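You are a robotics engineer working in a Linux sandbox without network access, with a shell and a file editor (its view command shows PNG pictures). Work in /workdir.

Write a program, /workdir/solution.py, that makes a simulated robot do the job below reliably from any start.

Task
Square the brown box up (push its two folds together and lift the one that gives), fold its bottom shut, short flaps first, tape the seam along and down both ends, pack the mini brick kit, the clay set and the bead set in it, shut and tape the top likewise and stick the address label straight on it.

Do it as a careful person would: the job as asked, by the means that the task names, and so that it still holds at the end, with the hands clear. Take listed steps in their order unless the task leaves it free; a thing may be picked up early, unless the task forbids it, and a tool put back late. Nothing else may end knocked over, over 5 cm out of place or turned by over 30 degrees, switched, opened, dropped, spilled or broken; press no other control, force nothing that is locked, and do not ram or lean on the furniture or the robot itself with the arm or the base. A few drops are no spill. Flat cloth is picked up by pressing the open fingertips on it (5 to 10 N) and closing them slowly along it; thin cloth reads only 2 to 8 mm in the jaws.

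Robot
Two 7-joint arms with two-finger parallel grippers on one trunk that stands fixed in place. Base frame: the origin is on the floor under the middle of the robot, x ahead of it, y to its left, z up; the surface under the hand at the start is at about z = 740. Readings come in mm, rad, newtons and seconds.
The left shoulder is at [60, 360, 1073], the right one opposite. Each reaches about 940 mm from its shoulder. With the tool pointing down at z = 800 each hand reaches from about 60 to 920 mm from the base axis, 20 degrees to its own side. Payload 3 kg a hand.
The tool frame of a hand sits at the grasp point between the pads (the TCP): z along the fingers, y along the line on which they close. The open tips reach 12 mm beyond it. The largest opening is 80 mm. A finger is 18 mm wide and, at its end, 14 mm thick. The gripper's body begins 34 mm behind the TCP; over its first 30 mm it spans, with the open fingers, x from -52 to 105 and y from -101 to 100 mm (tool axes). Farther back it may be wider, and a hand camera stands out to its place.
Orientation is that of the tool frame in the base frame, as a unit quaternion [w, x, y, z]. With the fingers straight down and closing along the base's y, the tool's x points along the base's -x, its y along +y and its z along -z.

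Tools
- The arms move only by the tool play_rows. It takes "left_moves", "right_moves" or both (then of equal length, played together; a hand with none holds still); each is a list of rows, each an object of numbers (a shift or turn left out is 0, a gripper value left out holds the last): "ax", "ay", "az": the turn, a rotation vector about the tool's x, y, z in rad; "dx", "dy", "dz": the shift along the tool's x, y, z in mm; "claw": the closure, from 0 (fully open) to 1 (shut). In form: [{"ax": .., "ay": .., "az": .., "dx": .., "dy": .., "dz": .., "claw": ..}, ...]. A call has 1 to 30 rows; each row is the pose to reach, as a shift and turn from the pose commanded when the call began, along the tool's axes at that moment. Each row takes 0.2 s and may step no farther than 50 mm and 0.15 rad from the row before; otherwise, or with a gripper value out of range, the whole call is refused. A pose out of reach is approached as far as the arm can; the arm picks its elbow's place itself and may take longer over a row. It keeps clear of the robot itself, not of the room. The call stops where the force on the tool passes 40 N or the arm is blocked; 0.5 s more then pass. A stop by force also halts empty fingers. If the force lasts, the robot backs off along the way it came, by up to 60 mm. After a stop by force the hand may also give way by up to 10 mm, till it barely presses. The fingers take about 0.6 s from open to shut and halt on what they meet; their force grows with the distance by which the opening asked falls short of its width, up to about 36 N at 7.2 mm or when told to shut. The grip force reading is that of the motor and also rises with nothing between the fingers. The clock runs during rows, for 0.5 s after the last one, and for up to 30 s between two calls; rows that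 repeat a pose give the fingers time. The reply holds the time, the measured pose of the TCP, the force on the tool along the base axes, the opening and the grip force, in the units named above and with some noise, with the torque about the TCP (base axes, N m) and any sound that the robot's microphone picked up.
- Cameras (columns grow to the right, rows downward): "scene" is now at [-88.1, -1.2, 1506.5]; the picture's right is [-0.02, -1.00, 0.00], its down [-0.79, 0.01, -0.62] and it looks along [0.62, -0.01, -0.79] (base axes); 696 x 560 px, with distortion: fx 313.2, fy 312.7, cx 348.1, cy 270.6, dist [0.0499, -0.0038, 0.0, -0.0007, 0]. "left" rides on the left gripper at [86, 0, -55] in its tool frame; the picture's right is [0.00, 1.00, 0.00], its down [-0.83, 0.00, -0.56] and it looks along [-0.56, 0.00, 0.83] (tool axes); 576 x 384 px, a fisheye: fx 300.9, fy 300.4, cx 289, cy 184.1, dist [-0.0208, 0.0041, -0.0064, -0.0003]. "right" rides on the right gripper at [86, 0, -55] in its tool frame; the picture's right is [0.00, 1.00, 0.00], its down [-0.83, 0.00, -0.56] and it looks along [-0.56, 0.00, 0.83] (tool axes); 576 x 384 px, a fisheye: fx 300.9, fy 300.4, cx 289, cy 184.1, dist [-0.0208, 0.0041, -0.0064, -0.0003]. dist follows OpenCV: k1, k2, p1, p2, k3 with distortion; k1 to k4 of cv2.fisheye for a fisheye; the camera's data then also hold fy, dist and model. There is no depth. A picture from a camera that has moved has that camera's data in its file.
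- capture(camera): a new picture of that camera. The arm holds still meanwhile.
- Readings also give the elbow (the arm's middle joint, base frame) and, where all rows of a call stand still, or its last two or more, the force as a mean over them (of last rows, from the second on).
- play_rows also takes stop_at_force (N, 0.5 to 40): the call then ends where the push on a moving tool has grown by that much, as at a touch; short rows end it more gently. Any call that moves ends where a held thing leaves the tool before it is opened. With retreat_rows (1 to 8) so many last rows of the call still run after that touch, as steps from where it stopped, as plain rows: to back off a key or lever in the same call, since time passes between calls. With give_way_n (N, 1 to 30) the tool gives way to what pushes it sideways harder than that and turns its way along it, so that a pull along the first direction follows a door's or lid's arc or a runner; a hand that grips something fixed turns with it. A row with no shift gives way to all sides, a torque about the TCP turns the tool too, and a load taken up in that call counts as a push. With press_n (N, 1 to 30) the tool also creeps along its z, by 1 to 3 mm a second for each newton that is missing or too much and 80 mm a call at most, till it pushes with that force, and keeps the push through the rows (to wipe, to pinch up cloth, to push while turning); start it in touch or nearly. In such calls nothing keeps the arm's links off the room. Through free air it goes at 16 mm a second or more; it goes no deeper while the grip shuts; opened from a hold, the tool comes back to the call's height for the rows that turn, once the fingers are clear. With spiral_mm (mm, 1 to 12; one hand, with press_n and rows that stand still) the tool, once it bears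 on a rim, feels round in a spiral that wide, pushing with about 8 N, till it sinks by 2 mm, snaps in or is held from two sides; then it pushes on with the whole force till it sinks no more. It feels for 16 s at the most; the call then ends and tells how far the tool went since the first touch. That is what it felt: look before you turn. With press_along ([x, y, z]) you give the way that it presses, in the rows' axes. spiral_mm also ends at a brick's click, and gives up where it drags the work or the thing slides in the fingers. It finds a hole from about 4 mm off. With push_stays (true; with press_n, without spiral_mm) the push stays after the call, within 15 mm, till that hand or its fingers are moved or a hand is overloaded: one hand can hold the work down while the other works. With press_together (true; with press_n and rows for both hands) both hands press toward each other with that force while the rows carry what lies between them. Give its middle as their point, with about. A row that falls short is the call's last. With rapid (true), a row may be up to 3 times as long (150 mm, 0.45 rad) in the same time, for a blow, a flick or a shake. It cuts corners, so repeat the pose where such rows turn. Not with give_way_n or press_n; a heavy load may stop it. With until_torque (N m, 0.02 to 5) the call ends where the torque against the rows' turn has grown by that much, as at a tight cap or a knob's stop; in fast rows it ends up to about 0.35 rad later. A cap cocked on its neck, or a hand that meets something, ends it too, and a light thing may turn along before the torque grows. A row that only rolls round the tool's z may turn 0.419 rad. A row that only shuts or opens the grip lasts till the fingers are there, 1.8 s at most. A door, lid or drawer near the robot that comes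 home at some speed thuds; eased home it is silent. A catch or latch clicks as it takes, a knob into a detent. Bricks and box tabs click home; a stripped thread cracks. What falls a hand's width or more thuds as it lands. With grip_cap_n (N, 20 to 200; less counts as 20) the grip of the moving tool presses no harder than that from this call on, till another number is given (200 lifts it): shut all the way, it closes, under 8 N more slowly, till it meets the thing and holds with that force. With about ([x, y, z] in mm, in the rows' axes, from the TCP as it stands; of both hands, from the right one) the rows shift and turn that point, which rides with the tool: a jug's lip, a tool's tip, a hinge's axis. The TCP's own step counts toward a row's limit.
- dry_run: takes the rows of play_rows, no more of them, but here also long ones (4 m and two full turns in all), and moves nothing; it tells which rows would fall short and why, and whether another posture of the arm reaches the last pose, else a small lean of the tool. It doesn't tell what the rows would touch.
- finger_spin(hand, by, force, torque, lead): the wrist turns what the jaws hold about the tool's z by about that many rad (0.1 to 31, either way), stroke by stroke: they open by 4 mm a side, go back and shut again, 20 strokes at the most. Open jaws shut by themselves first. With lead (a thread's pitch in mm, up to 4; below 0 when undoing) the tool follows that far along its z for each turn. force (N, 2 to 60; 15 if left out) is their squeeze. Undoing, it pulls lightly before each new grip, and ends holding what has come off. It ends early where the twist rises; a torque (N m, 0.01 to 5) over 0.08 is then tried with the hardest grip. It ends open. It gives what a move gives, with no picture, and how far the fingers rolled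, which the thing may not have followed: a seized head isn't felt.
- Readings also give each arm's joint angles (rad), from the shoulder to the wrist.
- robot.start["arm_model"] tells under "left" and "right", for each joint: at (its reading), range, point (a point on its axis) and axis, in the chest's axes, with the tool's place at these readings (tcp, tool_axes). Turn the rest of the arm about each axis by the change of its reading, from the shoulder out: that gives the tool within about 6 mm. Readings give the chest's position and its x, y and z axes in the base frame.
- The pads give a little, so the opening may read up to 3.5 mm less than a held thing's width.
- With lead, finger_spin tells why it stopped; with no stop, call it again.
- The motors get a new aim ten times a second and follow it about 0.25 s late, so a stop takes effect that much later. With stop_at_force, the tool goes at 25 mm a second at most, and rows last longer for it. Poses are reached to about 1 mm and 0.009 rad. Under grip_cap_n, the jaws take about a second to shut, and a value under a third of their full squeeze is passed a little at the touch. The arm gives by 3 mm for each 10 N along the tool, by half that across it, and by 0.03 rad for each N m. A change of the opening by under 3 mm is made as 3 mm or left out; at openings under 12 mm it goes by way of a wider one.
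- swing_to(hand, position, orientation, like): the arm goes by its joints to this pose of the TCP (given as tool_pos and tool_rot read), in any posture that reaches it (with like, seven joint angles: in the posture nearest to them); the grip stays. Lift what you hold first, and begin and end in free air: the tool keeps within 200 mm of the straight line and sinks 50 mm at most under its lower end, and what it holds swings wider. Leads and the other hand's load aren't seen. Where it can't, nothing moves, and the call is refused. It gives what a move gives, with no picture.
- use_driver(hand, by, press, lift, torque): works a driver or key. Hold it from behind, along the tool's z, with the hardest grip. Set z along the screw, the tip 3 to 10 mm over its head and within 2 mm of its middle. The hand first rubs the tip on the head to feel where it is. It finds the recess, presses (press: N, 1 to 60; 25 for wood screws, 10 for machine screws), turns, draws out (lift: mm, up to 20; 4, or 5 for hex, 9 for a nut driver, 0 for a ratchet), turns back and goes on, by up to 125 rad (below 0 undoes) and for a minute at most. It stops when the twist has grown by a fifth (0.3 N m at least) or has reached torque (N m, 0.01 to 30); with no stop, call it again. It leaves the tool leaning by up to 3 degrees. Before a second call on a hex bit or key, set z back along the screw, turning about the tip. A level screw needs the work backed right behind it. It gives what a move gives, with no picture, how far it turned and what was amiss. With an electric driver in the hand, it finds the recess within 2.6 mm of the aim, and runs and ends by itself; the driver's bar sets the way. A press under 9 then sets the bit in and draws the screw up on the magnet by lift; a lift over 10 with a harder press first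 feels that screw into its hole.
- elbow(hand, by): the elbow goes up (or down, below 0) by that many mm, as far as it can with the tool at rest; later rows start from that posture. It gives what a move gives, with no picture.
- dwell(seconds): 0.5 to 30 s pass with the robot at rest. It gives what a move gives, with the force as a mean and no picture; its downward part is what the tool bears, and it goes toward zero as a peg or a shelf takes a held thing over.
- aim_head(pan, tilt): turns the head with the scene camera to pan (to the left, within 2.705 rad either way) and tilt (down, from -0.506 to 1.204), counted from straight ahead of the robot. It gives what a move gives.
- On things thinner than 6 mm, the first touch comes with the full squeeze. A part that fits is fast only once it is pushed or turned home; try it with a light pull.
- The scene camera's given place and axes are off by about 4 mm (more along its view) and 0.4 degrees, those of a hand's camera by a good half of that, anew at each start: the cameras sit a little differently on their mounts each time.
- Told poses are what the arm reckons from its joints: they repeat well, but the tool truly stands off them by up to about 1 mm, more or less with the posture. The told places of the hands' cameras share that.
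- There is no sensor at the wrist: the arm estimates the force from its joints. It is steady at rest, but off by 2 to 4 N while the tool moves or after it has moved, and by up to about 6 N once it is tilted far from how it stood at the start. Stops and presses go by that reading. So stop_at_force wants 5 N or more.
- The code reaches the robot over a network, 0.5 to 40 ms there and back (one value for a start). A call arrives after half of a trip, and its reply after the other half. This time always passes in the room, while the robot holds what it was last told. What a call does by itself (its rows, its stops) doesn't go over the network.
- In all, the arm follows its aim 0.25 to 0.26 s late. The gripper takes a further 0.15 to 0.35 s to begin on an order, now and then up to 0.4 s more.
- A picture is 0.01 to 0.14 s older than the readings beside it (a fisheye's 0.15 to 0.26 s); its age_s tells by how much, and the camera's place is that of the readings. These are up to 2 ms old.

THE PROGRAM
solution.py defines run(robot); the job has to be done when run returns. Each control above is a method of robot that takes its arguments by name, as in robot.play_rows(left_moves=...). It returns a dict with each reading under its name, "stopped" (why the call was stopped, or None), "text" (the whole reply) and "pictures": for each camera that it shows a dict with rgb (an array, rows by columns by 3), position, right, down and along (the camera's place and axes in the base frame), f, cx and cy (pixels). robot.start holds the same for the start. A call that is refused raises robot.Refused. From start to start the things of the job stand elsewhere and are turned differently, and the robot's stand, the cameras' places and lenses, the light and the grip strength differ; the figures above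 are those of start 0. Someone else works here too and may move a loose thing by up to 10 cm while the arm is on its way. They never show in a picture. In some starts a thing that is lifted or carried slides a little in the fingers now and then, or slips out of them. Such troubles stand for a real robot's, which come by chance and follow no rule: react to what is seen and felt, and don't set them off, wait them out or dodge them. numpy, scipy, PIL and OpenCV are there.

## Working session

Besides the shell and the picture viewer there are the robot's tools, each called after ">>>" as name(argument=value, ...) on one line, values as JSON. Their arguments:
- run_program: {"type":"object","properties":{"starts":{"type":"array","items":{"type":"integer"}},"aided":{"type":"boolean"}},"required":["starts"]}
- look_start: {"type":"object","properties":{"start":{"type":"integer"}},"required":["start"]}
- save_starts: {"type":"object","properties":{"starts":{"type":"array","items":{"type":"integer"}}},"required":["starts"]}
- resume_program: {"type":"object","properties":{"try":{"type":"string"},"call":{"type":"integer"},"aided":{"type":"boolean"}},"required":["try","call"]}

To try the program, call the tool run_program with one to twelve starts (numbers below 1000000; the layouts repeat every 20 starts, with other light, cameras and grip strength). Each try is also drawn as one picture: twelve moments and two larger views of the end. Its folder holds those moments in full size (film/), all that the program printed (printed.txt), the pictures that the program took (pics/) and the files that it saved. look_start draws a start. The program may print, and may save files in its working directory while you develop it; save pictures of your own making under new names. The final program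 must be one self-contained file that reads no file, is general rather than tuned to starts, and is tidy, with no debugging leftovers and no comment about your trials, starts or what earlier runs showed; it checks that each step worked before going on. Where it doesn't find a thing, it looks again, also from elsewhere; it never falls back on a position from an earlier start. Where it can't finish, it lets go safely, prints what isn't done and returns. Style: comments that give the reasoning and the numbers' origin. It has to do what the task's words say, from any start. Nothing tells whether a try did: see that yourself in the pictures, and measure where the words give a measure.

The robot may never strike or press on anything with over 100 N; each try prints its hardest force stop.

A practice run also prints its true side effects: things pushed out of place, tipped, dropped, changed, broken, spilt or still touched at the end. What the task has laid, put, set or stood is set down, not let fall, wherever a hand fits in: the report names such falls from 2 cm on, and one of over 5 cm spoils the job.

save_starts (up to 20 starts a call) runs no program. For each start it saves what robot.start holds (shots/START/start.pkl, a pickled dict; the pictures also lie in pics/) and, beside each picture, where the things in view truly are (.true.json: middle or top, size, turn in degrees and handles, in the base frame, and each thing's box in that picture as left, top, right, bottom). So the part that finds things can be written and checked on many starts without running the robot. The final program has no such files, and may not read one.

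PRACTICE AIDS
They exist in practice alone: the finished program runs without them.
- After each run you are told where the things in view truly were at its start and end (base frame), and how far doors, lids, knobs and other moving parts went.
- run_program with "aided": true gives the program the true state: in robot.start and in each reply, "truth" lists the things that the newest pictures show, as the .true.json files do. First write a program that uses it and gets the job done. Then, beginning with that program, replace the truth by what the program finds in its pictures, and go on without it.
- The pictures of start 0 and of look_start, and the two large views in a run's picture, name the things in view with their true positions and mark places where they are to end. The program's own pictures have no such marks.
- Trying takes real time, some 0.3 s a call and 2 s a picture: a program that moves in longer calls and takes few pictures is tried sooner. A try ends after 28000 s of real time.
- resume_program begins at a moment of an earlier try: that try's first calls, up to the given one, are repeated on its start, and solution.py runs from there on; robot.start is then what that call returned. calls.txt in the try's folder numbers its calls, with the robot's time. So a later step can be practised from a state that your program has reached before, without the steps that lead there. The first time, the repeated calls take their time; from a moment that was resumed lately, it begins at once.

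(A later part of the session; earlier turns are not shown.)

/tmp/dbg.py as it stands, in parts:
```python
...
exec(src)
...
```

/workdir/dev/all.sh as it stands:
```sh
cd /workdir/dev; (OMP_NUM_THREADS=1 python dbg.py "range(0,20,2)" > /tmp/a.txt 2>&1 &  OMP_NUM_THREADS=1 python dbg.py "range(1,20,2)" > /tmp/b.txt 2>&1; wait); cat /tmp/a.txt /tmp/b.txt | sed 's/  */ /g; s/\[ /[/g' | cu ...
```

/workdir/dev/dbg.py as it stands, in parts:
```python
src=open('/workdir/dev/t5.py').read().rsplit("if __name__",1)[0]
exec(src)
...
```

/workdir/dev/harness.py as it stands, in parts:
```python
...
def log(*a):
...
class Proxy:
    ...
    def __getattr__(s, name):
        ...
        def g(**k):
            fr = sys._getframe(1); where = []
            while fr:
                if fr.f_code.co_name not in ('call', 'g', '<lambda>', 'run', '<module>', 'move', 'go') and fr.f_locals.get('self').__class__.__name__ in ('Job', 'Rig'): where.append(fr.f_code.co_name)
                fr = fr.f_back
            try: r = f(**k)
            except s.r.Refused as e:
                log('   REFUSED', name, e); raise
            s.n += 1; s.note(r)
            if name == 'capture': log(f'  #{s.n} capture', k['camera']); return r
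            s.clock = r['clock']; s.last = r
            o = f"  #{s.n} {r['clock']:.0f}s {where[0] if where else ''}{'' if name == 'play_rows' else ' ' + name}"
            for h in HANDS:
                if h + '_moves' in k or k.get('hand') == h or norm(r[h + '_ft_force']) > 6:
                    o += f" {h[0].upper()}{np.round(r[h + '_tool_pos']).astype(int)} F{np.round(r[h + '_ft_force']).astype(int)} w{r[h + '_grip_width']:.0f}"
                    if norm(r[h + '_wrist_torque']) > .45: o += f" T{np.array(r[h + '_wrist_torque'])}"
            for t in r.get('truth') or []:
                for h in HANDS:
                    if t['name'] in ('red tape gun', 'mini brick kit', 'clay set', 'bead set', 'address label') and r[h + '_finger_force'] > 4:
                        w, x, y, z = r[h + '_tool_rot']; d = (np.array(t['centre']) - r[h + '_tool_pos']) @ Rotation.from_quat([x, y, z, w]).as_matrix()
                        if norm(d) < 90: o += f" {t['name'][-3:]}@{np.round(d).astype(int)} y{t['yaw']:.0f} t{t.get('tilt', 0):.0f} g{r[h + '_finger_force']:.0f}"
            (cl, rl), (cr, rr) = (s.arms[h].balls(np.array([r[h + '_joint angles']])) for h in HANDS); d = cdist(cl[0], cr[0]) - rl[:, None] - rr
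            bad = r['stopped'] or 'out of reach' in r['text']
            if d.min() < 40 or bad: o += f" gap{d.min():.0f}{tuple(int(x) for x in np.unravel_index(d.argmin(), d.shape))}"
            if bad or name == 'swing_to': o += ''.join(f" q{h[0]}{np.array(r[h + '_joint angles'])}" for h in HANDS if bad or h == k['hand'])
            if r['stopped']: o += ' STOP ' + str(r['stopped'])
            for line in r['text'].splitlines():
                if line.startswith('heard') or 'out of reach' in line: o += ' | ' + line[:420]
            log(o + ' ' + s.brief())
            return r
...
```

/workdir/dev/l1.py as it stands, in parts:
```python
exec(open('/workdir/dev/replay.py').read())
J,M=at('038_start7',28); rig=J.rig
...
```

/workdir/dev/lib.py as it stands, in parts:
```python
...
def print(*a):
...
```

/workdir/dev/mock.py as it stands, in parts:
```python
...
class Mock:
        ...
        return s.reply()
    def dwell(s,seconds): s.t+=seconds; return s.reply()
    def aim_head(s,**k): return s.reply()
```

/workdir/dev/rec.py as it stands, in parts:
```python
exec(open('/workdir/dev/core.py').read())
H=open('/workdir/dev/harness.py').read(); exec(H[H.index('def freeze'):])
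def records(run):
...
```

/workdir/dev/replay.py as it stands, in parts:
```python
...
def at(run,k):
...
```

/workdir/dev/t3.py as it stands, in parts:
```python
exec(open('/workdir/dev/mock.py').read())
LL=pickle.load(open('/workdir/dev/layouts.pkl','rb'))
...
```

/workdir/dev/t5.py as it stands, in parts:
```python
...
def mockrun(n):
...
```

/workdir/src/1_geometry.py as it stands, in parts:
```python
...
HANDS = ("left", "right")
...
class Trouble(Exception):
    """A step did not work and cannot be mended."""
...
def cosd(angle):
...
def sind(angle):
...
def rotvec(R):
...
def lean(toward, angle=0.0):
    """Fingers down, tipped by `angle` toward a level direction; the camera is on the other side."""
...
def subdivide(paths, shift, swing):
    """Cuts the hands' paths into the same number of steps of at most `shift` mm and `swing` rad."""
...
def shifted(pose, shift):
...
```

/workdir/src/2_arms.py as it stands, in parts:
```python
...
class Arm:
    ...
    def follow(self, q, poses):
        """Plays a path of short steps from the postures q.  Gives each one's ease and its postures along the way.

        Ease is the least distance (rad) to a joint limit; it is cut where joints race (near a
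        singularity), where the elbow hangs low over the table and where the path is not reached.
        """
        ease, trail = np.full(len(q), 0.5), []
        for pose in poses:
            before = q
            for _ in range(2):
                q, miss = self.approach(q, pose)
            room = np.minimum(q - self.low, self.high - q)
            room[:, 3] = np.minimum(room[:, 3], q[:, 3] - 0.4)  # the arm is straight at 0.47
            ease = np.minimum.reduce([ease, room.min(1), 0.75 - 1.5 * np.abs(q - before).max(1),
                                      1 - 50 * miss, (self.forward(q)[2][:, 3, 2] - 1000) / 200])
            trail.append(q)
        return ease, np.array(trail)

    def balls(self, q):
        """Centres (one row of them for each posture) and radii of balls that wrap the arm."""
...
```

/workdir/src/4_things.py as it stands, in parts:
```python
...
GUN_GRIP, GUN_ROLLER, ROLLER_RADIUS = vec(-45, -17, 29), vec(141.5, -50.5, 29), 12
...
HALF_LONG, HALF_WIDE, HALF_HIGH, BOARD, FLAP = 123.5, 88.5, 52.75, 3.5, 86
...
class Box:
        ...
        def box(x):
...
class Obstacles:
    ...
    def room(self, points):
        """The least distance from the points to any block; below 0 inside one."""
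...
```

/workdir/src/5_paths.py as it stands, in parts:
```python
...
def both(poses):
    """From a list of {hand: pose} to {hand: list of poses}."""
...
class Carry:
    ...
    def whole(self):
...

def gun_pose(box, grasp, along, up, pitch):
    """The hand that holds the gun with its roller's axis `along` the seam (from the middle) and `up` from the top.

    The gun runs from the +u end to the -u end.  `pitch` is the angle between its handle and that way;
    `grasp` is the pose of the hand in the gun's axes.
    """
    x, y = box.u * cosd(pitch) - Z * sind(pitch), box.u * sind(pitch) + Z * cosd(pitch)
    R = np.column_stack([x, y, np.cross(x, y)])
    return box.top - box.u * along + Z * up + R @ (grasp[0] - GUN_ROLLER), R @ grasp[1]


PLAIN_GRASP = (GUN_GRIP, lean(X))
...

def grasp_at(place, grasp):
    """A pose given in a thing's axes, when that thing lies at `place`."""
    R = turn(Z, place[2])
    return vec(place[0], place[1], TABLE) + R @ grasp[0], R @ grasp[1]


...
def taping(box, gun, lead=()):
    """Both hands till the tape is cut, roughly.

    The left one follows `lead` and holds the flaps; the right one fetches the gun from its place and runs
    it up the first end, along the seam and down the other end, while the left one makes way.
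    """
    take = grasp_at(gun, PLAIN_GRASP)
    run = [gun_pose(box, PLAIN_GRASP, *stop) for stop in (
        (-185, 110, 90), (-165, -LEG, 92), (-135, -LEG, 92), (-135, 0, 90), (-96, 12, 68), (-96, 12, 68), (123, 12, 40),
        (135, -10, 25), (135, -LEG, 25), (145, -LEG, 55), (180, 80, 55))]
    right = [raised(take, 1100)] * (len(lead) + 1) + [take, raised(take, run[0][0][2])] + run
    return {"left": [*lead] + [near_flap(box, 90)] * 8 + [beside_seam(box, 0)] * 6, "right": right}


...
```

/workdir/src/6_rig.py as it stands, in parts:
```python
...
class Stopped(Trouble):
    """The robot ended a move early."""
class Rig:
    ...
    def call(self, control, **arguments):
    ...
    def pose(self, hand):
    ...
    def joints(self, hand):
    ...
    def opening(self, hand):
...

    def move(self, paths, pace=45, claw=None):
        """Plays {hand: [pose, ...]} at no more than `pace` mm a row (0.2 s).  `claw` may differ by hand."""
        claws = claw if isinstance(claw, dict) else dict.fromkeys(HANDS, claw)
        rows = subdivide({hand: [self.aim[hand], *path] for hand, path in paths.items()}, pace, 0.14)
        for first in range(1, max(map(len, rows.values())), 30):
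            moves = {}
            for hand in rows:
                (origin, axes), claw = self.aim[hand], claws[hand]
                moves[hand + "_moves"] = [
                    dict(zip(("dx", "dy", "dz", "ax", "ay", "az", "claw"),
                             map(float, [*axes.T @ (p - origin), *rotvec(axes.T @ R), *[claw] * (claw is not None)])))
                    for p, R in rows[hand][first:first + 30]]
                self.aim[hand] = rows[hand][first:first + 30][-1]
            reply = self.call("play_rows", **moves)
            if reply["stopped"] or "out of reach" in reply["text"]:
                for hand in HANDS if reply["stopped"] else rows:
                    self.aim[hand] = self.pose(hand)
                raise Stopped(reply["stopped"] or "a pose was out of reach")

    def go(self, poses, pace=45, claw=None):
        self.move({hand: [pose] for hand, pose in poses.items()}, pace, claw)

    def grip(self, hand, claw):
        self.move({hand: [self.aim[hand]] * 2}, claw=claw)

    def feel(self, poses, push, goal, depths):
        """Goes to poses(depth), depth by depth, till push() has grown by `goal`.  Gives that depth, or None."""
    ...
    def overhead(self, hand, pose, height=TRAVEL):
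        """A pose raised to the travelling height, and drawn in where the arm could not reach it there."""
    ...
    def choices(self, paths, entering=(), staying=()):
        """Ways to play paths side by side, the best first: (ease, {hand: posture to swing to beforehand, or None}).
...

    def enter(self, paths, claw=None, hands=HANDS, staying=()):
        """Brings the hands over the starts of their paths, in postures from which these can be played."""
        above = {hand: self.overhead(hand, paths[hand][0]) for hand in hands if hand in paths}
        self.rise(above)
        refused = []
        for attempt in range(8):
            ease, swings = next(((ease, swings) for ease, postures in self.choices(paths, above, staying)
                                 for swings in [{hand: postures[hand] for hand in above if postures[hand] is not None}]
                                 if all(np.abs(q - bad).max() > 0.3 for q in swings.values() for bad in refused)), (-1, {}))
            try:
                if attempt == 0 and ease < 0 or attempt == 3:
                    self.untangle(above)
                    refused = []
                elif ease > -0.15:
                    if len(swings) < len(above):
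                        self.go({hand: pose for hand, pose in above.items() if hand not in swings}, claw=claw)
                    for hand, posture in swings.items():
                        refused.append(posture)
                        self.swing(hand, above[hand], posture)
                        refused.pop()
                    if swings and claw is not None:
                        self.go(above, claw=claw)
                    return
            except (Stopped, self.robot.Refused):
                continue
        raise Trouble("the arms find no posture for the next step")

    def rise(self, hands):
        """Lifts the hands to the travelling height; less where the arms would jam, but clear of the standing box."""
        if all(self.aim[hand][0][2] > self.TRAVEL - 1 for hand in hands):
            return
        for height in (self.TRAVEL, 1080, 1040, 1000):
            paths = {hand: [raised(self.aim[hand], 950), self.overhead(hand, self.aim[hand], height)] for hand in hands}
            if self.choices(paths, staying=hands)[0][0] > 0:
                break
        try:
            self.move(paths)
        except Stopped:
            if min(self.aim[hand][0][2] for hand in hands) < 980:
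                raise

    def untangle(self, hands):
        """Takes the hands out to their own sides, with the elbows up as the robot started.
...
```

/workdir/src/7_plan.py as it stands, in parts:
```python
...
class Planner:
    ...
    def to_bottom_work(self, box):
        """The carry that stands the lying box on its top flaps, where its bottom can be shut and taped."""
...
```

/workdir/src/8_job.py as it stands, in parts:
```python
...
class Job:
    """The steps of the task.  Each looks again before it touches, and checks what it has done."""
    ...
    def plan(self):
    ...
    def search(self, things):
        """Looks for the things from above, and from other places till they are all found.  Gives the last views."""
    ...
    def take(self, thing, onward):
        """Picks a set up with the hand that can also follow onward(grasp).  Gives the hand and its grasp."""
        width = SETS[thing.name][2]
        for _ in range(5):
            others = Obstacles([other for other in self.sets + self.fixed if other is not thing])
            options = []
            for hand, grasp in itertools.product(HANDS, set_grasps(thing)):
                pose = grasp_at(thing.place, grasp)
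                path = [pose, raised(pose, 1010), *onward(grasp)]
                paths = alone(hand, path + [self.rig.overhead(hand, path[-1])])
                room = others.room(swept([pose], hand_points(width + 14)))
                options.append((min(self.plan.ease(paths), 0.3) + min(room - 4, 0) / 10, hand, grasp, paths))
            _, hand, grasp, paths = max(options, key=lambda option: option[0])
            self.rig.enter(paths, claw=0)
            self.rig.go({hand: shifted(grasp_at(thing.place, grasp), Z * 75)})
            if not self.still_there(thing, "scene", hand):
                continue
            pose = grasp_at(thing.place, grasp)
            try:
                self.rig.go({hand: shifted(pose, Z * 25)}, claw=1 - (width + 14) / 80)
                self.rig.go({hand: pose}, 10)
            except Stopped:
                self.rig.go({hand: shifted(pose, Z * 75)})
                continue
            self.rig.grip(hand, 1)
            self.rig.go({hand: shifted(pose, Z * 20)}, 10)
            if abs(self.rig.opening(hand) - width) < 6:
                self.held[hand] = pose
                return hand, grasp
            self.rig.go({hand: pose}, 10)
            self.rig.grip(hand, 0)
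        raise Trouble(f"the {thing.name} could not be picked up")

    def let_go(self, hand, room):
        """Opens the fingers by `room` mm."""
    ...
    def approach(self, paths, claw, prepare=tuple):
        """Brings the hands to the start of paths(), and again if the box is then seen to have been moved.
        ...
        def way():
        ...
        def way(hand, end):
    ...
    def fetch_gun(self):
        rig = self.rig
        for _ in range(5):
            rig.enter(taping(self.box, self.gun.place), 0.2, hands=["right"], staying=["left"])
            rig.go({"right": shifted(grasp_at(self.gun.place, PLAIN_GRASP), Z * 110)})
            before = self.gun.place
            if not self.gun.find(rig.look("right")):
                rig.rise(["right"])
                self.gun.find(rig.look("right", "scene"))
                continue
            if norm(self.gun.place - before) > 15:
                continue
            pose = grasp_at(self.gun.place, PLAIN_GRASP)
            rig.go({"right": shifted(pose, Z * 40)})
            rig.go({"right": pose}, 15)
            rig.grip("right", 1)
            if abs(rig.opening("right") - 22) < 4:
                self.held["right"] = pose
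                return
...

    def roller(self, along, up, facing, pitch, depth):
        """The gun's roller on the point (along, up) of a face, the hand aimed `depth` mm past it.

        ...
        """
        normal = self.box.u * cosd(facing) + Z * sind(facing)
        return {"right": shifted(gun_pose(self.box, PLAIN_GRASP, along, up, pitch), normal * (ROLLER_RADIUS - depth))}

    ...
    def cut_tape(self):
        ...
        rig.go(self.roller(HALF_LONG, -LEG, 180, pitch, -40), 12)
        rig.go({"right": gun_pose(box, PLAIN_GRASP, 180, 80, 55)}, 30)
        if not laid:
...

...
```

```bash
cd /workdir; grep -n -i -A3 "dry" runs/003_start7/printed.txt | head -20; grep -n dry runs/003_start7/calls.txt; cat dev/t5.py; cd dev; cat > r1.py <<'E'
exec(open('/workdir/dev/replay.py').read())
J,M=at('044_start38',4); rig=J.rig; print(J.box.place)
c=J.plan.to_bottom_work(J.box); print(c.goal.place,c.roll)
w=c.whole(); ab={h:rig.overhead(h,w[h][0]) for h in HANDS}
for e,p in rig.choices(w,ab)[:4]: print(round(e,2),p)
arm=rig.arms['left']; print(arm.low,arm.high)
st=subdivide({'left':[ab['left'],*w['left']]},40,.14)['left']
q=np.array([[-0.3,-0.9,1.4,2.3,1.3,0.4,-1.]])
for _ in range(9): q,_m=arm.approach(q,st[0])
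e,tr=arm.follow(q,st); print(e)
for p,t in zip(st,tr): print(p[0].round(),t[0])
E
OMP_NUM_THREADS=1 python r1.py
```

```text
20:20 20.5 s dry_run
exec(open('/workdir/dev/t3.py').read().split("if __name__")[0])
import traceback
def mockrun(n):
    L,th=world(n); M=Mock(n); J=Job(M); rig=J.rig
    real={'brown box':L['brown box'],'brick kit':th['mini brick kit'].place,'clay set':th['clay set'].place,'bead set':th['bead set'].place,'tape gun':th['red tape gun'].place,'address label':th['address label'].place,'leaflet':th['box leaflet'].place}
    def find(s,views):
        if s.place is None: s.place=np.array(real[s.name],float)
        return True
    Box.refit=lambda s,*a,**k:(s,1); Thing.find=find; rig.look=lambda *c:[None]*len(c); J.edge=(vec(L['edge'][0],0,TABLE),X); Box.holds=lambda *a:True; Label.find=find
    def feel(poses,push,goal,depths):
        d=depths[len(depths)//3]; rig.go(poses(d)); M.t+=.7*len(depths)//3; return d
    rig.feel=feel; J.hold_down=lambda h,p,f,first=0:rig.go({h:p(0)}) or 0
    def push(f): rig.sounds+='rip'; return 7
    J.roller_push=push
    g0=rig.grip
    def grip(h,c):
        g0(h,c)
        if c==1: f=sys._getframe(1); M.w[h]=f.f_locals.get('width',22); rig.reply=M.reply()
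    rig.grip=grip
    o=f'{n:2d}'; t0=time.time(); s0=J.slide; a0=J.take
    def slide(g): nonlocal o; o+=f' slide{(g-J.flat.place).round()}'; s0(g)
    def take(t,w):
        nonlocal o; r=a0(t,w); room=Obstacles([x for x in J.sets+J.fixed if x is not t]).room(swept([grasp_at(t.place,r[1])],hand_points(SETS[t.name][2]+14))); o+=f" {t.name[:2]}{r[0][0].upper()}"+(f'(room {room:.0f})' if room<5 else ''); return r
    J.slide=slide; J.take=take
    for k,(_,st) in enumerate([(w,st) for w,sts in J.stages() for st in sts]):
        M.gap=999; M.room=9; sw=M.swings
        try: st()
        except Trouble as e: o+=f' FAIL {k} {st.__name__}: {e} line {traceback.extract_tb(e.__traceback__)[-2].lineno}'; break
        if M.gap<30: o+=f' gap{k}={M.gap:.0f}'+(f' {M.where}\n' if os.environ.get('V') else '')
        if M.room<.06: o+=f' lim{k}={M.room:.2f}'
        if st.__name__ in('turn_bottom_up','bring_near','lay_down'): o+=f' {J.box.place.astype(int)}'
    print(o,f'| sim {M.t:.0f}s swings {M.swings} cpu {time.time()-t0:.0f}',flush=True)
if __name__=='__main__':
    for n in eval(sys.argv[1]): mockrun(n)
[ 369.3 -348.3  109.5]
[ 450. -210.   68.] -25
0.17 {'left': array([-0.3, -0.9,  1.4,  2.3,  1.3,  0.5, -1. ]), 'right': None}
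0.17 {'left': array([-0.3, -0.9,  1.4,  2.3,  1.3,  0.5, -1. ]), 'right': array([ 0.8, -1.2, -1.2,  2.3, -0.2,  1.5, -2.1])}
0.17 {'left': array([-0.3, -0.9,  1.4,  2.3,  1.3,  0.5, -1. ]), 'right': array([ 0.8, -1.2, -1.2,  2.3, -0.2,  1.5, -2.1])}
0.17 {'left': array([-0.3, -0.9,  1.4,  2.3,  1.3,  0.5, -1. ]), 'right': array([ 0.8, -1.2, -1.2,  2.3, -0.2,  1.5, -2.1])}
[-2.9 -1.7 -2.9  0.1 -2.9 -0.6 -3.6] [2.9 1.7 2.9 3.  2.9 3.1 2.1]
[0.4]
[ 293. -181. 1130.] [-0.3 -0.9  1.4  2.3  1.3  0.4 -1. ]
[ 293. -181. 1091.] [-0.3 -0.9  1.5  2.3  1.4  0.3 -1.1]
[ 293. -181. 1053.] [-0.4 -0.8  1.6  2.3  1.5  0.2 -1.2]
[ 293. -181. 1014.] [-0.5 -0.8  1.8  2.3  1.7  0.2 -1.4]
[ 293. -181.  976.] [-0.5 -0.8  1.9  2.2  1.9  0.2 -1.5]
[ 296. -190.  948.] [-0.6 -0.9  1.9  2.2  2.   0.2 -1.6]
[ 299. -199.  919.] [-0.6 -1.   2.   2.1  2.1  0.2 -1.6]
[ 303. -208.  891.] [-0.7 -1.1  2.   2.1  2.2  0.3 -1.6]
[ 305. -216.  866.] [-0.7 -1.2  2.   2.   2.2  0.3 -1.6]
[ 306. -217.  899.] [-0.7 -1.1  2.   2.1  2.1  0.2 -1.6]
[ 306. -219.  932.] [-0.7 -1.   2.   2.1  2.   0.2 -1.5]
[ 307. -220.  966.] [-0.7 -0.9  2.   2.1  1.8  0.2 -1.5]
[ 308. -222.  999.] [-0.6 -0.8  1.9  2.1  1.6  0.1 -1.3]
[ 308. -223. 1032.] [-0.6 -0.8  1.8  2.2  1.4  0.2 -1.2]
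[ 321. -213. 1033.] [-0.6 -0.6  1.9  2.2  1.5  0.2 -1.3]
[ 334. -202. 1034.] [-0.7 -0.5  1.8  2.2  1.6  0.2 -1.5]
[ 347. -192. 1035.] [-0.7 -0.4  1.8  2.2  1.6  0.3 -1.5]
[ 360. -182. 1035.] [-0.7 -0.4  1.8  2.2  1.5  0.4 -1.5]
[ 374. -173. 1035.] [-0.8 -0.3  1.8  2.2  1.5  0.5 -1.5]
[ 387. -164. 1035.] [-0.9 -0.3  1.8  2.2  1.4  0.7 -1.5]
[ 401. -157. 1035.] [-1.  -0.3  1.8  2.2  1.4  0.8 -1.5]
[ 414. -149. 1034.] [-1.1 -0.4  1.9  2.1  1.4  1.  -1.5]
[ 428. -141. 1033.] [-1.3 -0.4  1.9  2.1  1.4  1.1 -1.5]
[ 441. -135. 1031.] [-1.4 -0.5  2.   2.   1.4  1.3 -1.5]
[ 454. -129. 1029.] [-1.5 -0.5  2.   1.9  1.4  1.5 -1.5]
[ 467. -123. 1028.] [-1.7 -0.6  2.1  1.8  1.4  1.6 -1.4]
[ 479. -118. 1025.] [-1.8 -0.7  2.1  1.7  1.4  1.7 -1.4]
[ 491. -113. 1023.] [-1.9 -0.7  2.2  1.6  1.4  1.9 -1.3]
[ 503. -108. 1020.] [-2.  -0.8  2.3  1.5  1.4  2.  -1.3]
[ 514. -104. 1017.] [-2.1 -0.9  2.3  1.3  1.4  2.1 -1.2]
[ 525. -100. 1014.] [-2.2 -1.   2.4  1.2  1.4  2.2 -1.1]
[ 536.  -96. 1011.] [-2.3 -1.1  2.4  1.   1.5  2.3 -1. ]
[536. -96. 975.] [-2.3 -1.1  2.4  1.   1.5  2.3 -1.1]
[536. -96. 940.] [-2.3 -1.2  2.4  1.   1.5  2.2 -1.1]
[536. -96. 904.] [-2.3 -1.2  2.4  0.9  1.5  2.2 -1.1]
[541. -85. 892.] [-2.3 -1.2  2.4  0.9  1.5  2.2 -1.2]
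[543. -79. 917.] [-2.3 -1.2  2.4  1.   1.5  2.2 -1.2]
[547. -71. 945.] [-2.3 -1.2  2.4  1.   1.5  2.3 -1.1]
[550. -62. 974.] [-2.3 -1.1  2.4  1.   1.5  2.3 -1.1]
[ 553.  -54. 1002.] [-2.4 -1.1  2.4  1.   1.5  2.3 -1.1]
```

```bash
cd /workdir; cat runs/003_start7/printed.txt | cut -c1-700 | tail -30; ls runs/003_start7
```

```text
left joints allow a turn about the tool's z of: [4.538, -1.92]
chest position: [0.2, -0.3, 1072.8]
chest axes: [[1.0, 0.0001, -0.0003], [-0.0001, 1.0, 0.0002], [0.0003, -0.0002, 1.0]]
head pan, tilt: [-0.007, 0.922]
dict_keys(['stopped', 'text', 'clock', 'left_tool_pos', 'left_tool_rot', 'left_ft_force', 'left_wrist_torque', 'left_grip_width', 'left_finger_force', 'left_joint angles', 'left_elbow', 'right_tool_pos', 'right_tool_rot', 'right_ft_force', 'right_wrist_torque', 'right_grip_width', 'right_finger_force', 'right_joint angles', 'right_elbow', "left joints allow a turn about the tool's z of", 'chest position', 'chest axes', 'head pan, tilt', 'truth', 'pictures'])
[ 662.08232876 -260.         1009.55485454] [[-0.84479064  0.          0.53509697]
 [ 0.          1.          0.        ]
 [-0.53509697  0.         -0.84479064]]
right err [-0.8  1.   0.3] 0.006 None []
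[ 792.02548884 -150.         1003.4350584 ] [[-0.82384261  0.          0.56681863]
 [ 0.          1.          0.        ]
 [-0.56681863  0.         -0.82384261]]
right err [ 0.1 -1.3  1.1] 0.007 None []
[ 792.02548884 -370.         1003.4350584 ] [[-0.82384261  0.          0.56681863]
 [ 0.          1.          0.        ]
 [-0.56681863  0.         -0.82384261]]
right err [ 0.2  1.9 -1. ] 0.003 None []
[ 770.61592779 -150.          912.75369389] [[-0.92136231  0.          0.38870489]
 [ 0.          1.          0.        ]
 [-0.38870489  0.         -0.92136231]]
right err [ 0.4 -2.7  0.9] 0.007 None []
[ 770.61592779 -370.          912.75369389] [[-0.92136231  0.          0.38870489]
 [ 0.          1.          0.        ]
 [-0.38870489  0.         -0.92136231]]
right err [-1.2  3.1  0.1] 0.004 None []
right err [ 0.1 -0.9 -0.4] 0.007 None []
right err [0.5 0.3 1.9] 0.011 None []
right err [ 0.2 -0.1 -0.3] 0.006 None []
left err [ 0.3 -0.2 -0.2] 0.002 None []
{'stopped': None, 'text': 'left hand would fall short: row 1 (row 1: the arm is stretched; short by 330.0 mm and 0.0 rad; no clear posture reaches the last pose from here)', 'left hand would fall short': 'row 1 (row 1: the arm is stretched; short by 330.0 mm and 0.0 rad; no clear posture reaches the last pose from here)', 'truth': [{'name': 'brown box', 'centre': [470.0, -155.0, 742.0], 'size': [240.0, 101.0, 4.0], 'yaw': -90.0, 'tilt': 0, 'foot_top_z': [740.0, 743.0]}, {'name': 'mini brick kit', 'centre': [314.0, 197.0, 760.0], 'size': [170.0, 56.0, 40.0], 'yaw': 87.0, 'tilt': 0, 'foot_top_z': [740.0, 780.0]}, {'name': 'brown box inside', 'top': [425.0, -155.0, 828.0], 'size': [228.0, 158.0
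calls.txt
film
film.png
pics
printed.txt
solution.py
```

```bash
cd /workdir; python - <<'E'
p='src/6_rig.py'; s=open(p).read()
old=s[s.index('    def move(self, paths'):s.index('    def go(self')]
new='''    def rows(self, hand, poses, claw=None):
        """Poses as the robot takes them: shifts and turns from the hand's aim."""
        origin, axes = self.aim[hand]
        return [dict(zip(("dx", "dy", "dz", "ax", "ay", "az", "claw"),
                         map(float, [*axes.T @ (p - origin), *rotvec(axes.T @ R), *[claw] * (claw is not None)])))
                for p, R in poses]

    def move(self, paths, pace=45, claw=None, **options):
        """Plays {hand: [pose, ...]} at no more than `pace` mm a row (0.2 s).  `claw` may differ by hand."""
        claws = claw if isinstance(claw, dict) else dict.fromkeys(HANDS, claw)
        steps = subdivide({hand: [self.aim[hand], *path] for hand, path in paths.items()}, pace, 0.14)
        for first in range(1, max(map(len, steps.values())), 30):
            batch = {hand: poses[first:first + 30] for hand, poses in steps.items()}
            reply = self.call("play_rows", **{hand + "_moves": self.rows(hand, poses, claws[hand])
                                              for hand, poses in batch.items()}, **options)
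            self.aim.update({hand: poses[-1] for hand, poses in batch.items()})
            if reply["stopped"] or "out of reach" in reply["text"]:
                self.aim.update({hand: self.pose(hand) for hand in (HANDS if reply["stopped"] else batch)})
                raise Stopped(reply["stopped"] or "a pose was out of reach")

'''
s=s.replace(old,new)
s=s.replace('''    def grip(self, hand, claw):
        self.move({hand: [self.aim[hand]] * 2}, claw=claw)
''','''    def grip(self, hand, claw, force=200):
        self.move({hand: [self.aim[hand]] * 2}, claw=claw, grip_cap_n=force)
''')
old=s[s.index('    def enter(self'):s.index('    def rise(self')]
new='''    def jams(self, hand, path):
        """Whether the robot itself foresees a joint at its end on a path, which the model here can miss."""
        for shift, swing in ((45, 0.15), (90, 0.3), (180, 0.6), (400, 1.2)):
            poses = subdivide({hand: [self.aim[hand], *path]}, shift, swing)[hand][1:]
            if len(poses) <= 30:
                break
        return "at its end" in self.robot.dry_run(**{hand + "_moves": self.rows(hand, poses[:30])})["text"]

    def enter(self, paths, claw=None, hands=HANDS, staying=()):
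        """Brings the hands over the starts of their paths, in postures from which these can be played."""
        above = {hand: self.overhead(hand, paths[hand][0]) for hand in hands if hand in paths}
        self.rise(above)
        refused, jamming = [], []

        def untried(hand, posture):
            failed = jamming if posture is None else jamming + refused
            return all(np.abs((self.joints(hand) if posture is None else posture) - q).max() > 0.3 for q in failed)

        for attempt in range(9):
            ease, postures = next((option for option in self.choices(paths, above, staying)
                                   if all(untried(hand, option[1][hand]) for hand in above)), (-1, {}))
            try:
                if attempt == 0 and ease < 0 or attempt == 4:
                    self.untangle(above)
                    refused = []
                elif ease > -0.15:
                    swings = [hand for hand in above if postures[hand] is not None]
                    if len(swings) < len(above):
                        self.go({hand: pose for hand, pose in above.items() if hand not in swings}, claw=claw)
                    for hand in swings:
                        refused.append(postures[hand])
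                        self.swing(hand, above[hand], postures[hand])
                        refused.pop()
                    if swings and claw is not None:
                        self.go(above, claw=claw)
                    jammed = [self.joints(hand) for hand in above if len(paths[hand]) > 1 and self.jams(hand, paths[hand])]
                    if not jammed or len(jamming) > 2:
                        return
                    jamming += jammed
            except (Stopped, self.robot.Refused):
                continue
        raise Trouble("the arms find no posture for the next step")

'''
s=s.replace(old,new)
open(p,'w').write(s)

p='src/8_job.py'; s=open(p).read()
old=s[s.index('            pose = grasp_at(thing.place, grasp)\n            try:'):s.index('        raise Trouble(f"the {thing.name} could not be picked up")')]
new='''            pose = grasp_at(thing.place, grasp)
            with contextlib.suppress(Stopped):
                self.rig.go({hand: shifted(pose, Z * 25)}, claw=1 - (width + 14) / 80)
                self.rig.go({hand: pose}, 10)
                self.rig.grip(hand, 1, 20)  # the full grip can crush a card carton
                self.rig.go({hand: shifted(pose, Z * 30)}, 10)
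                if abs(self.rig.opening(hand) - width) < 6:
                    self.held[hand] = pose
                    return hand, grasp
                if self.rig.opening(hand) > 8:
                    self.rig.go({hand: pose}, 10)
                    self.let_go(hand, 14)
            self.rig.go({hand: shifted(pose, Z * 75)})
            self.search([thing])
'''
s=s.replace(old,new)
s=s.replace('''            rig.go({"right": shifted(grasp_at(self.gun.place, PLAIN_GRASP), Z * 110)})
''','''            rig.go({"right": grasp_at(self.gun.place, (GUN_GRIP + Z * 110, lean(X)))})
''')
s=s.replace("PLAIN_GRASP","GUN_GRASP").replace("gun_pose(self.box, GUN_GRASP,","gun_pose(self.box,").replace("gun_pose(box, GUN_GRASP,","gun_pose(box,")
open(p,'w').write(s)

p='src/5_paths.py'; s=open(p).read()
old=s[s.index('def gun_pose'):s.index('def grasp_at')]
new='''# The gun's weight can turn it in the fingers till its handle lies under the camera, 18.5 degrees from
# square.  So it is taken with the hand already leaning that way.
GUN_GRASP = (GUN_GRIP, lean(X, 17.5))
LEG = 49  # the tape goes this far down each end: nearly half-way, where the other side's tape ends


def gun_pose(box, along, up, pitch):
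    """The hand that holds the gun with its roller's axis `along` the seam (from the middle) and `up` from the top.

    The gun runs from the +u end to the -u end.  `pitch` is the angle between its handle and that way.
    """
    x, y = box.u * cosd(pitch) - Z * sind(pitch), box.u * sind(pitch) + Z * cosd(pitch)
    R = np.column_stack([x, y, np.cross(x, y)])
    return box.top - box.u * along + Z * up + R @ (GUN_GRASP[0] - GUN_ROLLER), R @ GUN_GRASP[1]


'''
s=s.replace(old,new).replace("gun_pose(box, PLAIN_GRASP, *stop)","gun_pose(box, *stop)").replace("PLAIN_GRASP","GUN_GRASP")
open(p,'w').write(s)

p='dev/harness.py'; s=open(p).read()
s=s.replace("""            if name == 'capture':""","""            if name == 'dry_run':
                log(f'  #{s.n} dry', *k, r['text'][:330] if 'short' in r['text'] else 'ok'); return r
            if name == 'capture':""")
open(p,'w').write(s)
p='dev/mock.py'; s=open(p).read()
s=s.replace("    def dwell(","    def dry_run(s,**k): return dict(text='')\n    def dwell(")
open(p,'w').write(s)
p='dev/t5.py'; s=open(p).read()
s=s.replace("def grip(h,c):\n        g0(h,c)","def grip(h,c,*a):\n        g0(h,c,*a)").replace("    def feel(poses","    globals()['table_edge']=lambda v:J.edge\n    def feel(poses")
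s=s.replace("Label.find=find","Label.find=find; J.check_label=lambda:0")
open(p,'w').write(s)
E
grep -n "PLAIN\|gun_pose" src/*.py dev/t3.py dev/t5.py; bash dev/all.sh
```

```text
src/5_paths.py:221:def gun_pose(box, along, up, pitch):
src/5_paths.py:262:    run = [gun_pose(box, *stop) for stop in (
src/8_job.py:453:        return {"right": shifted(gun_pose(self.box, along, up, pitch), normal * (ROLLER_RADIUS - depth))}
src/8_job.py:521:        rig.go({"right": gun_pose(box, 180, 80, 55)}, 30)
 0 [430 -150 68] [480 -220 90] [430 -150 68] brL clL(room -1) beR gap23=-24 | sim 595s swings 23 cpu 29
 2 clL slide[-15. 30. 0.] [430 -180 61] gap8=23 [480 -140 90] [430 -180 61] brR clL beR lim25=0.00 lim26=0.06 | sim 624s swings 24 cpu 57
 4 [470 -180 68] [500 -240 90] [470 -150 68] brL clL beR | sim 580s swings 18 cpu 19
 6 brR [430 -150 68] [460 -200 90] [440 -150 68] brR clL(room 3) beR gap21=29 | sim 626s swings 32 cpu 33
 8 brL slide[-30. 0. 8.] [440 -180 68] [480 -180 90] [430 -150 68] brL clL beR(room -2) | sim 618s swings 23 cpu 30
10 [430 -180 61] gap8=-37 [480 -180 90] [420 -150 68] brL clL(room 3) beL(room -3) lim23=0.00 lim25=0.00 lim26=0.05 | sim 586s swings 23 cpu 57
12 [430 -150 68] [460 -220 90] [430 -150 68] brL clL beR | sim 588s swings 23 cpu 28
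14 [430 -150 68] [480 -160 90] [430 -150 68] brL clL beL(room -3) | sim 579s swings 19 cpu 30
16 slide[0. -15. 0.] [430 -150 68] [460 -180 90] [430 -150 68] brL clL(room 3) beR gap23=-7 | sim 594s swings 22 cpu 31
18 slide[-30. 15. 16.] [430 -210 61] [500 -300 110] [440 -210 61] brR clL beL lim20=0.06 gap21=26 | sim 589s swings 18 cpu 50
 1 [430 -150 68] gap8=-42 [480 -140 90] [440 -150 68] brR clL(room 4) beR gap23=6 | sim 598s swings 30 cpu 37
 3 slide[-15. 0. 0.] [420 -150 68] [480 -160 90] [430 -180 61] brR clL beL lim20=0.04 | sim 590s swings 25 cpu 40
 5 slide[0. 30. 0.] [440 -180 68] [460 -180 90] [430 -150 68] brL clL(room 3) beL gap23=7 | sim 591s swings 20 cpu 27
 7 [430 -150 68] [480 -200 90] [430 -150 68] brR clL beL gap23=-24 | sim 594s swings 25 cpu 30
 9 slide[0. -15. 8.] FAIL 4 turn_bottom_up: there is no place on the table where the arms can do the next step line 109 | sim 66s swings 1 cpu 70
11 [440 -180 68] [480 -180 90] [430 -150 68] brL clL beR gap21=29 | sim 598s swings 26 cpu 23
13 FAIL 3 set_creases: a pose was out of reach line 254 | sim 31s swings 0 cpu 1
15 [410 -150 61] lim8=0.00 [460 -160 90] [430 -180 61] brR clL(room -4) beL lim23=0.05 | sim 586s swings 24 cpu 99
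17 slide[-15. -15. 0.] [440 -180 68] [480 -180 90] [430 -150 68] brL clL(room 3) beR gap21=29 | sim 601s swings 25 cpu 28
19 [440 -180 68] [480 -180 90] [430 -150 68] brL clL beR(room -6) gap23=2 | sim 586s swings 20 cpu 27
```

```bash
cd /workdir/dev; (V=1 OMP_NUM_THREADS=1 python dbg.py "[1,13]" > /tmp/a.txt 2>&1 & V=1 OMP_NUM_THREADS=1 python dbg.py "[7]" > /tmp/b.txt; wait); cat /tmp/a.txt /tmp/b.txt | sed 's/  */ /g'; cat t3.py | head -30
```

```text
 1 [ 430 -150 68] gap8=-42 ['start_tape:487'] row 6 balls [20, 7] L[ 411. -196. 944.] [-0.8 -1.3 1.7 2.1 1.8 0.7 -0.6] R[ 507. 41. 1065.] [-2.1 -0.9 2.2 1.2 1.4 2.4 0.7]
 [ 480 -140 90] [ 440 -150 68] brR clL(room 4) beR gap23=6 ['start_tape:487'] row 6 balls [20, 7] L[ 421. -196. 860.] [-0.9 -1.3 1.9 2. 1.9 0.5 -0.8] R[517. 41. 982.] [-2.2 -1. 2.3 1.2 1.3 2.3 0.7]
 | sim 598s swings 30 cpu 39
13 FAIL 3 set_creases: a pose was out of reach line 254 | sim 31s swings 0 cpu 1
 7 [ 430 -150 68] [ 480 -200 90] [ 430 -150 68] brR clL beL gap23=-24 ['start_tape:487'] row 6 balls [20, 7] L[ 411. -196. 860.] [-0.9 -1.3 1.9 2. 1.9 0.6 -0.7] R[507. 41. 982.] [-2.1 -1.1 2. 1.3 1.6 2.5 0.6]
 | sim 594s swings 25 cpu 31
exec(open('/workdir/dev/mock.py').read())
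LL=pickle.load(open('/workdir/dev/layouts.pkl','rb'))
def world(n):
    L=layout(n); th={'mini brick kit':set_of('brick kit'),'clay set':set_of('clay set'),'bead set':set_of('bead set'),'address label':Label(),'red tape gun':Thing('gun','red',GUN_RED,GUN_BODY),'box leaflet':Leaflet()}
    for k,t in th.items(): t.place=L[k]
    if th['red tape gun'].place is None: th['red tape gun'].place=LL[n][0]['gun']
    if th['box leaflet'].place is None: th['box leaflet'].place=vec(L['edge'][0]+510,L['brown box'][1],0)
    return L,th
if __name__=='__main__':
  for n in eval(sys.argv[1]):
    L,th=world(n); rig=Rig(Mock(n)); T=list(th.values()); P=Planner(rig,(vec(L['edge'][0],0,TABLE),X),T[4],T[3:],T[:3]); t0=time.time()
    def tag(pts): return ''.join(t.name[1] for t in T[:3] if Obstacles([t]).room(pts)<5)
    pl=P.flat_place(L['brown box']); o=f"{n:2d} e{L['edge'][0]:.0f} slide {pl-L['brown box']} {tag(P.flat_points(pl))} {time.time()-t0:.0f}s"
    c=P.to_bottom_work(opened(pl))
    if c is None: print(o,'no W'); continue
    o+=f" W{c.goal.place} {[round(P.ease(s),2) for s in [c.whole()]+P.work_stages(c.goal)]} {tag(np.vstack([P.carry_points(c),P.work_points(c.goal)]))} {time.time()-t0:.0f}s"
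    c=P.to_side(c.goal)
    if c is None: print(o,'no M'); continue
    o+=f" M{c.goal.place} {P.ease(c.whole()):.2f} {tag(P.carry_points(c))} {time.time()-t0:.0f}s"
    w=P.top_work_place(c.goal)
    if w is None: print(o,'no W2'); continue
    b=c.goal.moved(w,0); o+=f" W2{w} {[round(P.ease(s),2) for s in P.work_stages(b)]} {tag(P.work_points(b))} direct {P.ease(Carry(c.goal,b,65).whole()):.2f} {time.time()-t0:.0f}s"
    print(o.replace('np.float64',''),flush=True)
```

```bash
cd /workdir/dev; cat > r2.py <<'E'
exec(open('/workdir/dev/t5.py').read().rsplit("if __name__",1)[0])
f0=Job.fetch_gun
def f(s):
    rig=s.rig; e0=rig.enter
    def enter(paths,*a,**k):
        e0(paths,*a,**k); print('ease',[round(c[0],2) for c in rig.choices(paths,['right'],['left'])[:4]])
        st=subdivide({'right':[rig.aim['right'],*paths['right']]},40,.14)['right']; e,tr=rig.arms['right'].follow(rig.joints('right'),st)
        cl,rl=rig.arms['left'].balls(rig.joints('left')); cr,rr=rig.arms['right'].balls(tr[:,0])
        for i in range(0,len(st),3): print(st[i][0].round(),tr[i,0],round((cdist(cl[0],cr[i])-rl[:,None]-rr).min()), cr[i][7].round())
    rig.enter=enter; f0(s); rig.enter=e0; print('after take',rig.joints('right'))
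    m0=rig.move
    def move(*a,**k): m0(*a,**k); print(rig.aim['right'][0].round(),rig.joints('right'))
    rig.move=move; s.rig.move({"right": taping(s.box, s.gun.place)["right"][2:4]}, 40); rig.move(both([s.roller(-HALF_LONG, -LEG, 0, 92, depth) for depth in (-30, -10)]), 25); sys.exit()
Job.fetch_gun=f
mockrun(1)
E
OMP_NUM_THREADS=1 python r2.py
```

```text
ease [np.float64(0.3), np.float64(0.18), np.float64(0.17), np.float64(0.15)]
[ 438. -571. 1130.] [-0.7 -0.5  0.1  2.5  0.3  1.  -0.9] 80 [  30. -255. 1386.]
[ 438. -571. 1026.] [-0.6 -0.4  0.1  2.7  0.4  0.7 -1. ] 79 [  59. -280. 1395.]
[ 438. -571.  916.] [-0.5 -0.1  0.   2.7  0.6  0.3 -1.2] 77 [ 129. -329. 1396.]
[ 438. -571.  806.] [-0.5  0.3  0.1  2.6  1.3  0.1 -1.9] 77 [ 230. -379. 1357.]
[ 438. -571.  845.] [-0.5  0.1  0.1  2.7  1.   0.2 -1.6] 77 [ 194. -360. 1376.]
[ 438. -571.  959.] [-0.5 -0.2  0.   2.7  0.5  0.5 -1.1] 77 [  95. -313. 1400.]
[ 438. -571. 1073.] [-0.6 -0.5  0.   2.6  0.3  0.8 -0.9] 78 [  37. -272. 1392.]
[ 438. -571. 1187.] [-0.6 -0.5  0.   2.4  0.2  1.1 -0.9] 79 [  19. -257. 1386.]
[ 447. -493. 1225.] [-0.6 -0.5  0.2  2.2  0.2  1.4 -0.6] 79 [  19. -245. 1382.]
[ 461. -376. 1225.] [-0.6 -0.4  0.4  2.   0.2  1.7 -0.2] 78 [  43. -250. 1385.]
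[ 475. -259. 1225.] [-0.5 -0.1  0.6  1.8  0.3  1.9  0.2] 77 [  97. -273. 1391.]
[ 489. -142. 1225.] [-0.4  0.2  0.7  1.5  0.4  2.1  0.6] 75 [ 176. -301. 1378.]
[ 503.  -25. 1225.] [-0.2  0.6  0.8  1.2  0.6  2.1  1.1] 76 [ 256. -291. 1331.]
[ 511.   50. 1193.] [-0.   0.8  0.8  1.1  0.7  2.   1.3] 78 [ 295. -264. 1287.]
[ 508.   43. 1097.] [-0.   0.8  0.7  1.3  0.6  1.9  1.1] 78 [ 303. -270. 1280.]
[ 494.    9. 1090.] [-0.1  0.7  0.7  1.5  0.6  1.9  1. ] 76 [ 290. -289. 1302.]
[ 465.  -63. 1123.] [-0.4  0.4  0.8  1.7  0.7  1.9  0.7] 75 [ 236. -320. 1352.]
[ 437. -132. 1121.] [-0.5  0.3  0.8  1.9  0.7  2.   0.3] 65 [ 195. -326. 1374.]
[ 395. -237. 1106.] [-0.7  0.1  0.7  2.1  0.6  2.1 -0.1] 81 [ 163. -320. 1386.]
[ 353. -342. 1091.] [-0.9  0.   0.6  2.2  0.4  2.2 -0.5] 87 [ 160. -330. 1388.]
[ 321. -419. 1028.] [-1.   0.2  0.5  2.3  0.2  2.1 -0.9] 90 [ 192. -387. 1376.]
[ 334. -388. 1020.] [-0.9  0.2  0.5  2.3  0.3  2.1 -0.6] 88 [ 188. -370. 1379.]
[ 343. -366. 1084.] [-0.8  0.   0.6  2.2  0.3  2.2 -0.4] 86 [ 158. -330. 1389.]
[ 333. -391. 1181.] [-0.9 -0.1  0.5  2.1  0.3  2.5 -0.4] 87 [ 136. -309. 1392.]
after take [[-1.2  0.5  0.7  2.6  0.8 -0.2 -1.6]]
[ 512.   53. 1225.] [[-2.3 -0.8  2.3  1.   1.6  2.5  1.1]]
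[ 499.   22. 1065.] [[-2.1 -0.9  2.1  1.3  1.4  2.5  0.7]]
```

```bash
cd /workdir; python - <<'E'
p='src/2_arms.py'; s=open(p).read()
s=s.replace('''            room[:, 3] = np.minimum(room[:, 3], q[:, 3] - 0.4)  # the arm is straight at 0.47
''','''            room[:, 3] = np.minimum(room[:, 3], q[:, 3] - 0.4)  # the arm is straight at 0.47
            room[:, 5] = np.minimum(room[:, 5], q[:, 5] / 2 - 0.1)  # past a straight wrist the posture is not foreseeable
''')
open(p,'w').write(s)
E
bash dev/all.sh
```

```text
Still running in the background as job /tmp/bash_jobs.1000/5d2c5c0907cd (pid 9349).
```

```bash
sleep 60; cat /tmp/a.txt /tmp/b.txt | sed 's/  */ /g; s/\[ /[/g' | cut -c1-330
```

```text
 0 [400 -180 68] gap8=27 lim9=0.01 [480 -220 90] [420 -120 61] brL clL(room -1) beR | sim 600s swings 26 cpu 121
 2 clL slide[-15. 30. 0.] [430 -180 61] [480 -140 90] [420 -150 61] brR clL beR | sim 632s swings 27 cpu 114
 4 [470 -180 68] lim12=0.05 [500 -240 90] [470 -210 61] brL clL beR gap21=19 | sim 580s swings 20 cpu 30
 6 brR [420 -180 61] [460 -200 90] [420 -120 61] brR clL(room 3) beR | sim 612s swings 30 cpu 96
 8 brL slide[-30. 0. 8.] [440 -180 68] [480 -180 90] [420 -120 61] brL clL beR(room -2) | sim 622s swings 23 cpu 89
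10 [430 -180 61] [480 -180 90] [420 -150 61] brL clL(room 3) beL(room -3) | sim 597s swings 24 cpu 122
 1 [420 -180 61] [480 -140 90] [420 -150 61] brR clL(room 4) beR | sim 601s swings 29 cpu 118
 3 slide[-15. 0. 0.] [430 -180 61] [480 -160 90] [420 -150 61] brR clL beL | sim 603s swings 25 cpu 106
 5 slide[0. 30. 0.] [440 -180 68] [460 -180 90] [470 -210 61] brL clL(room 3) beL gap21=19 | sim 601s swings 26 cpu 90
 7 [420 -150 61] [480 -200 90] [420 -120 61] brR clL beL | sim 592s swings 25 cpu 156
 9 slide[0. -15. 8.] FAIL 4 turn_bottom_up: there is no place on the table where the arms can do the next step line 109 | sim 66s swings 2 cpu 77
11 [440 -180 68] [480 -180 90] [420 -120 61] brL clL beR | sim 599s swings 27 cpu 85
```

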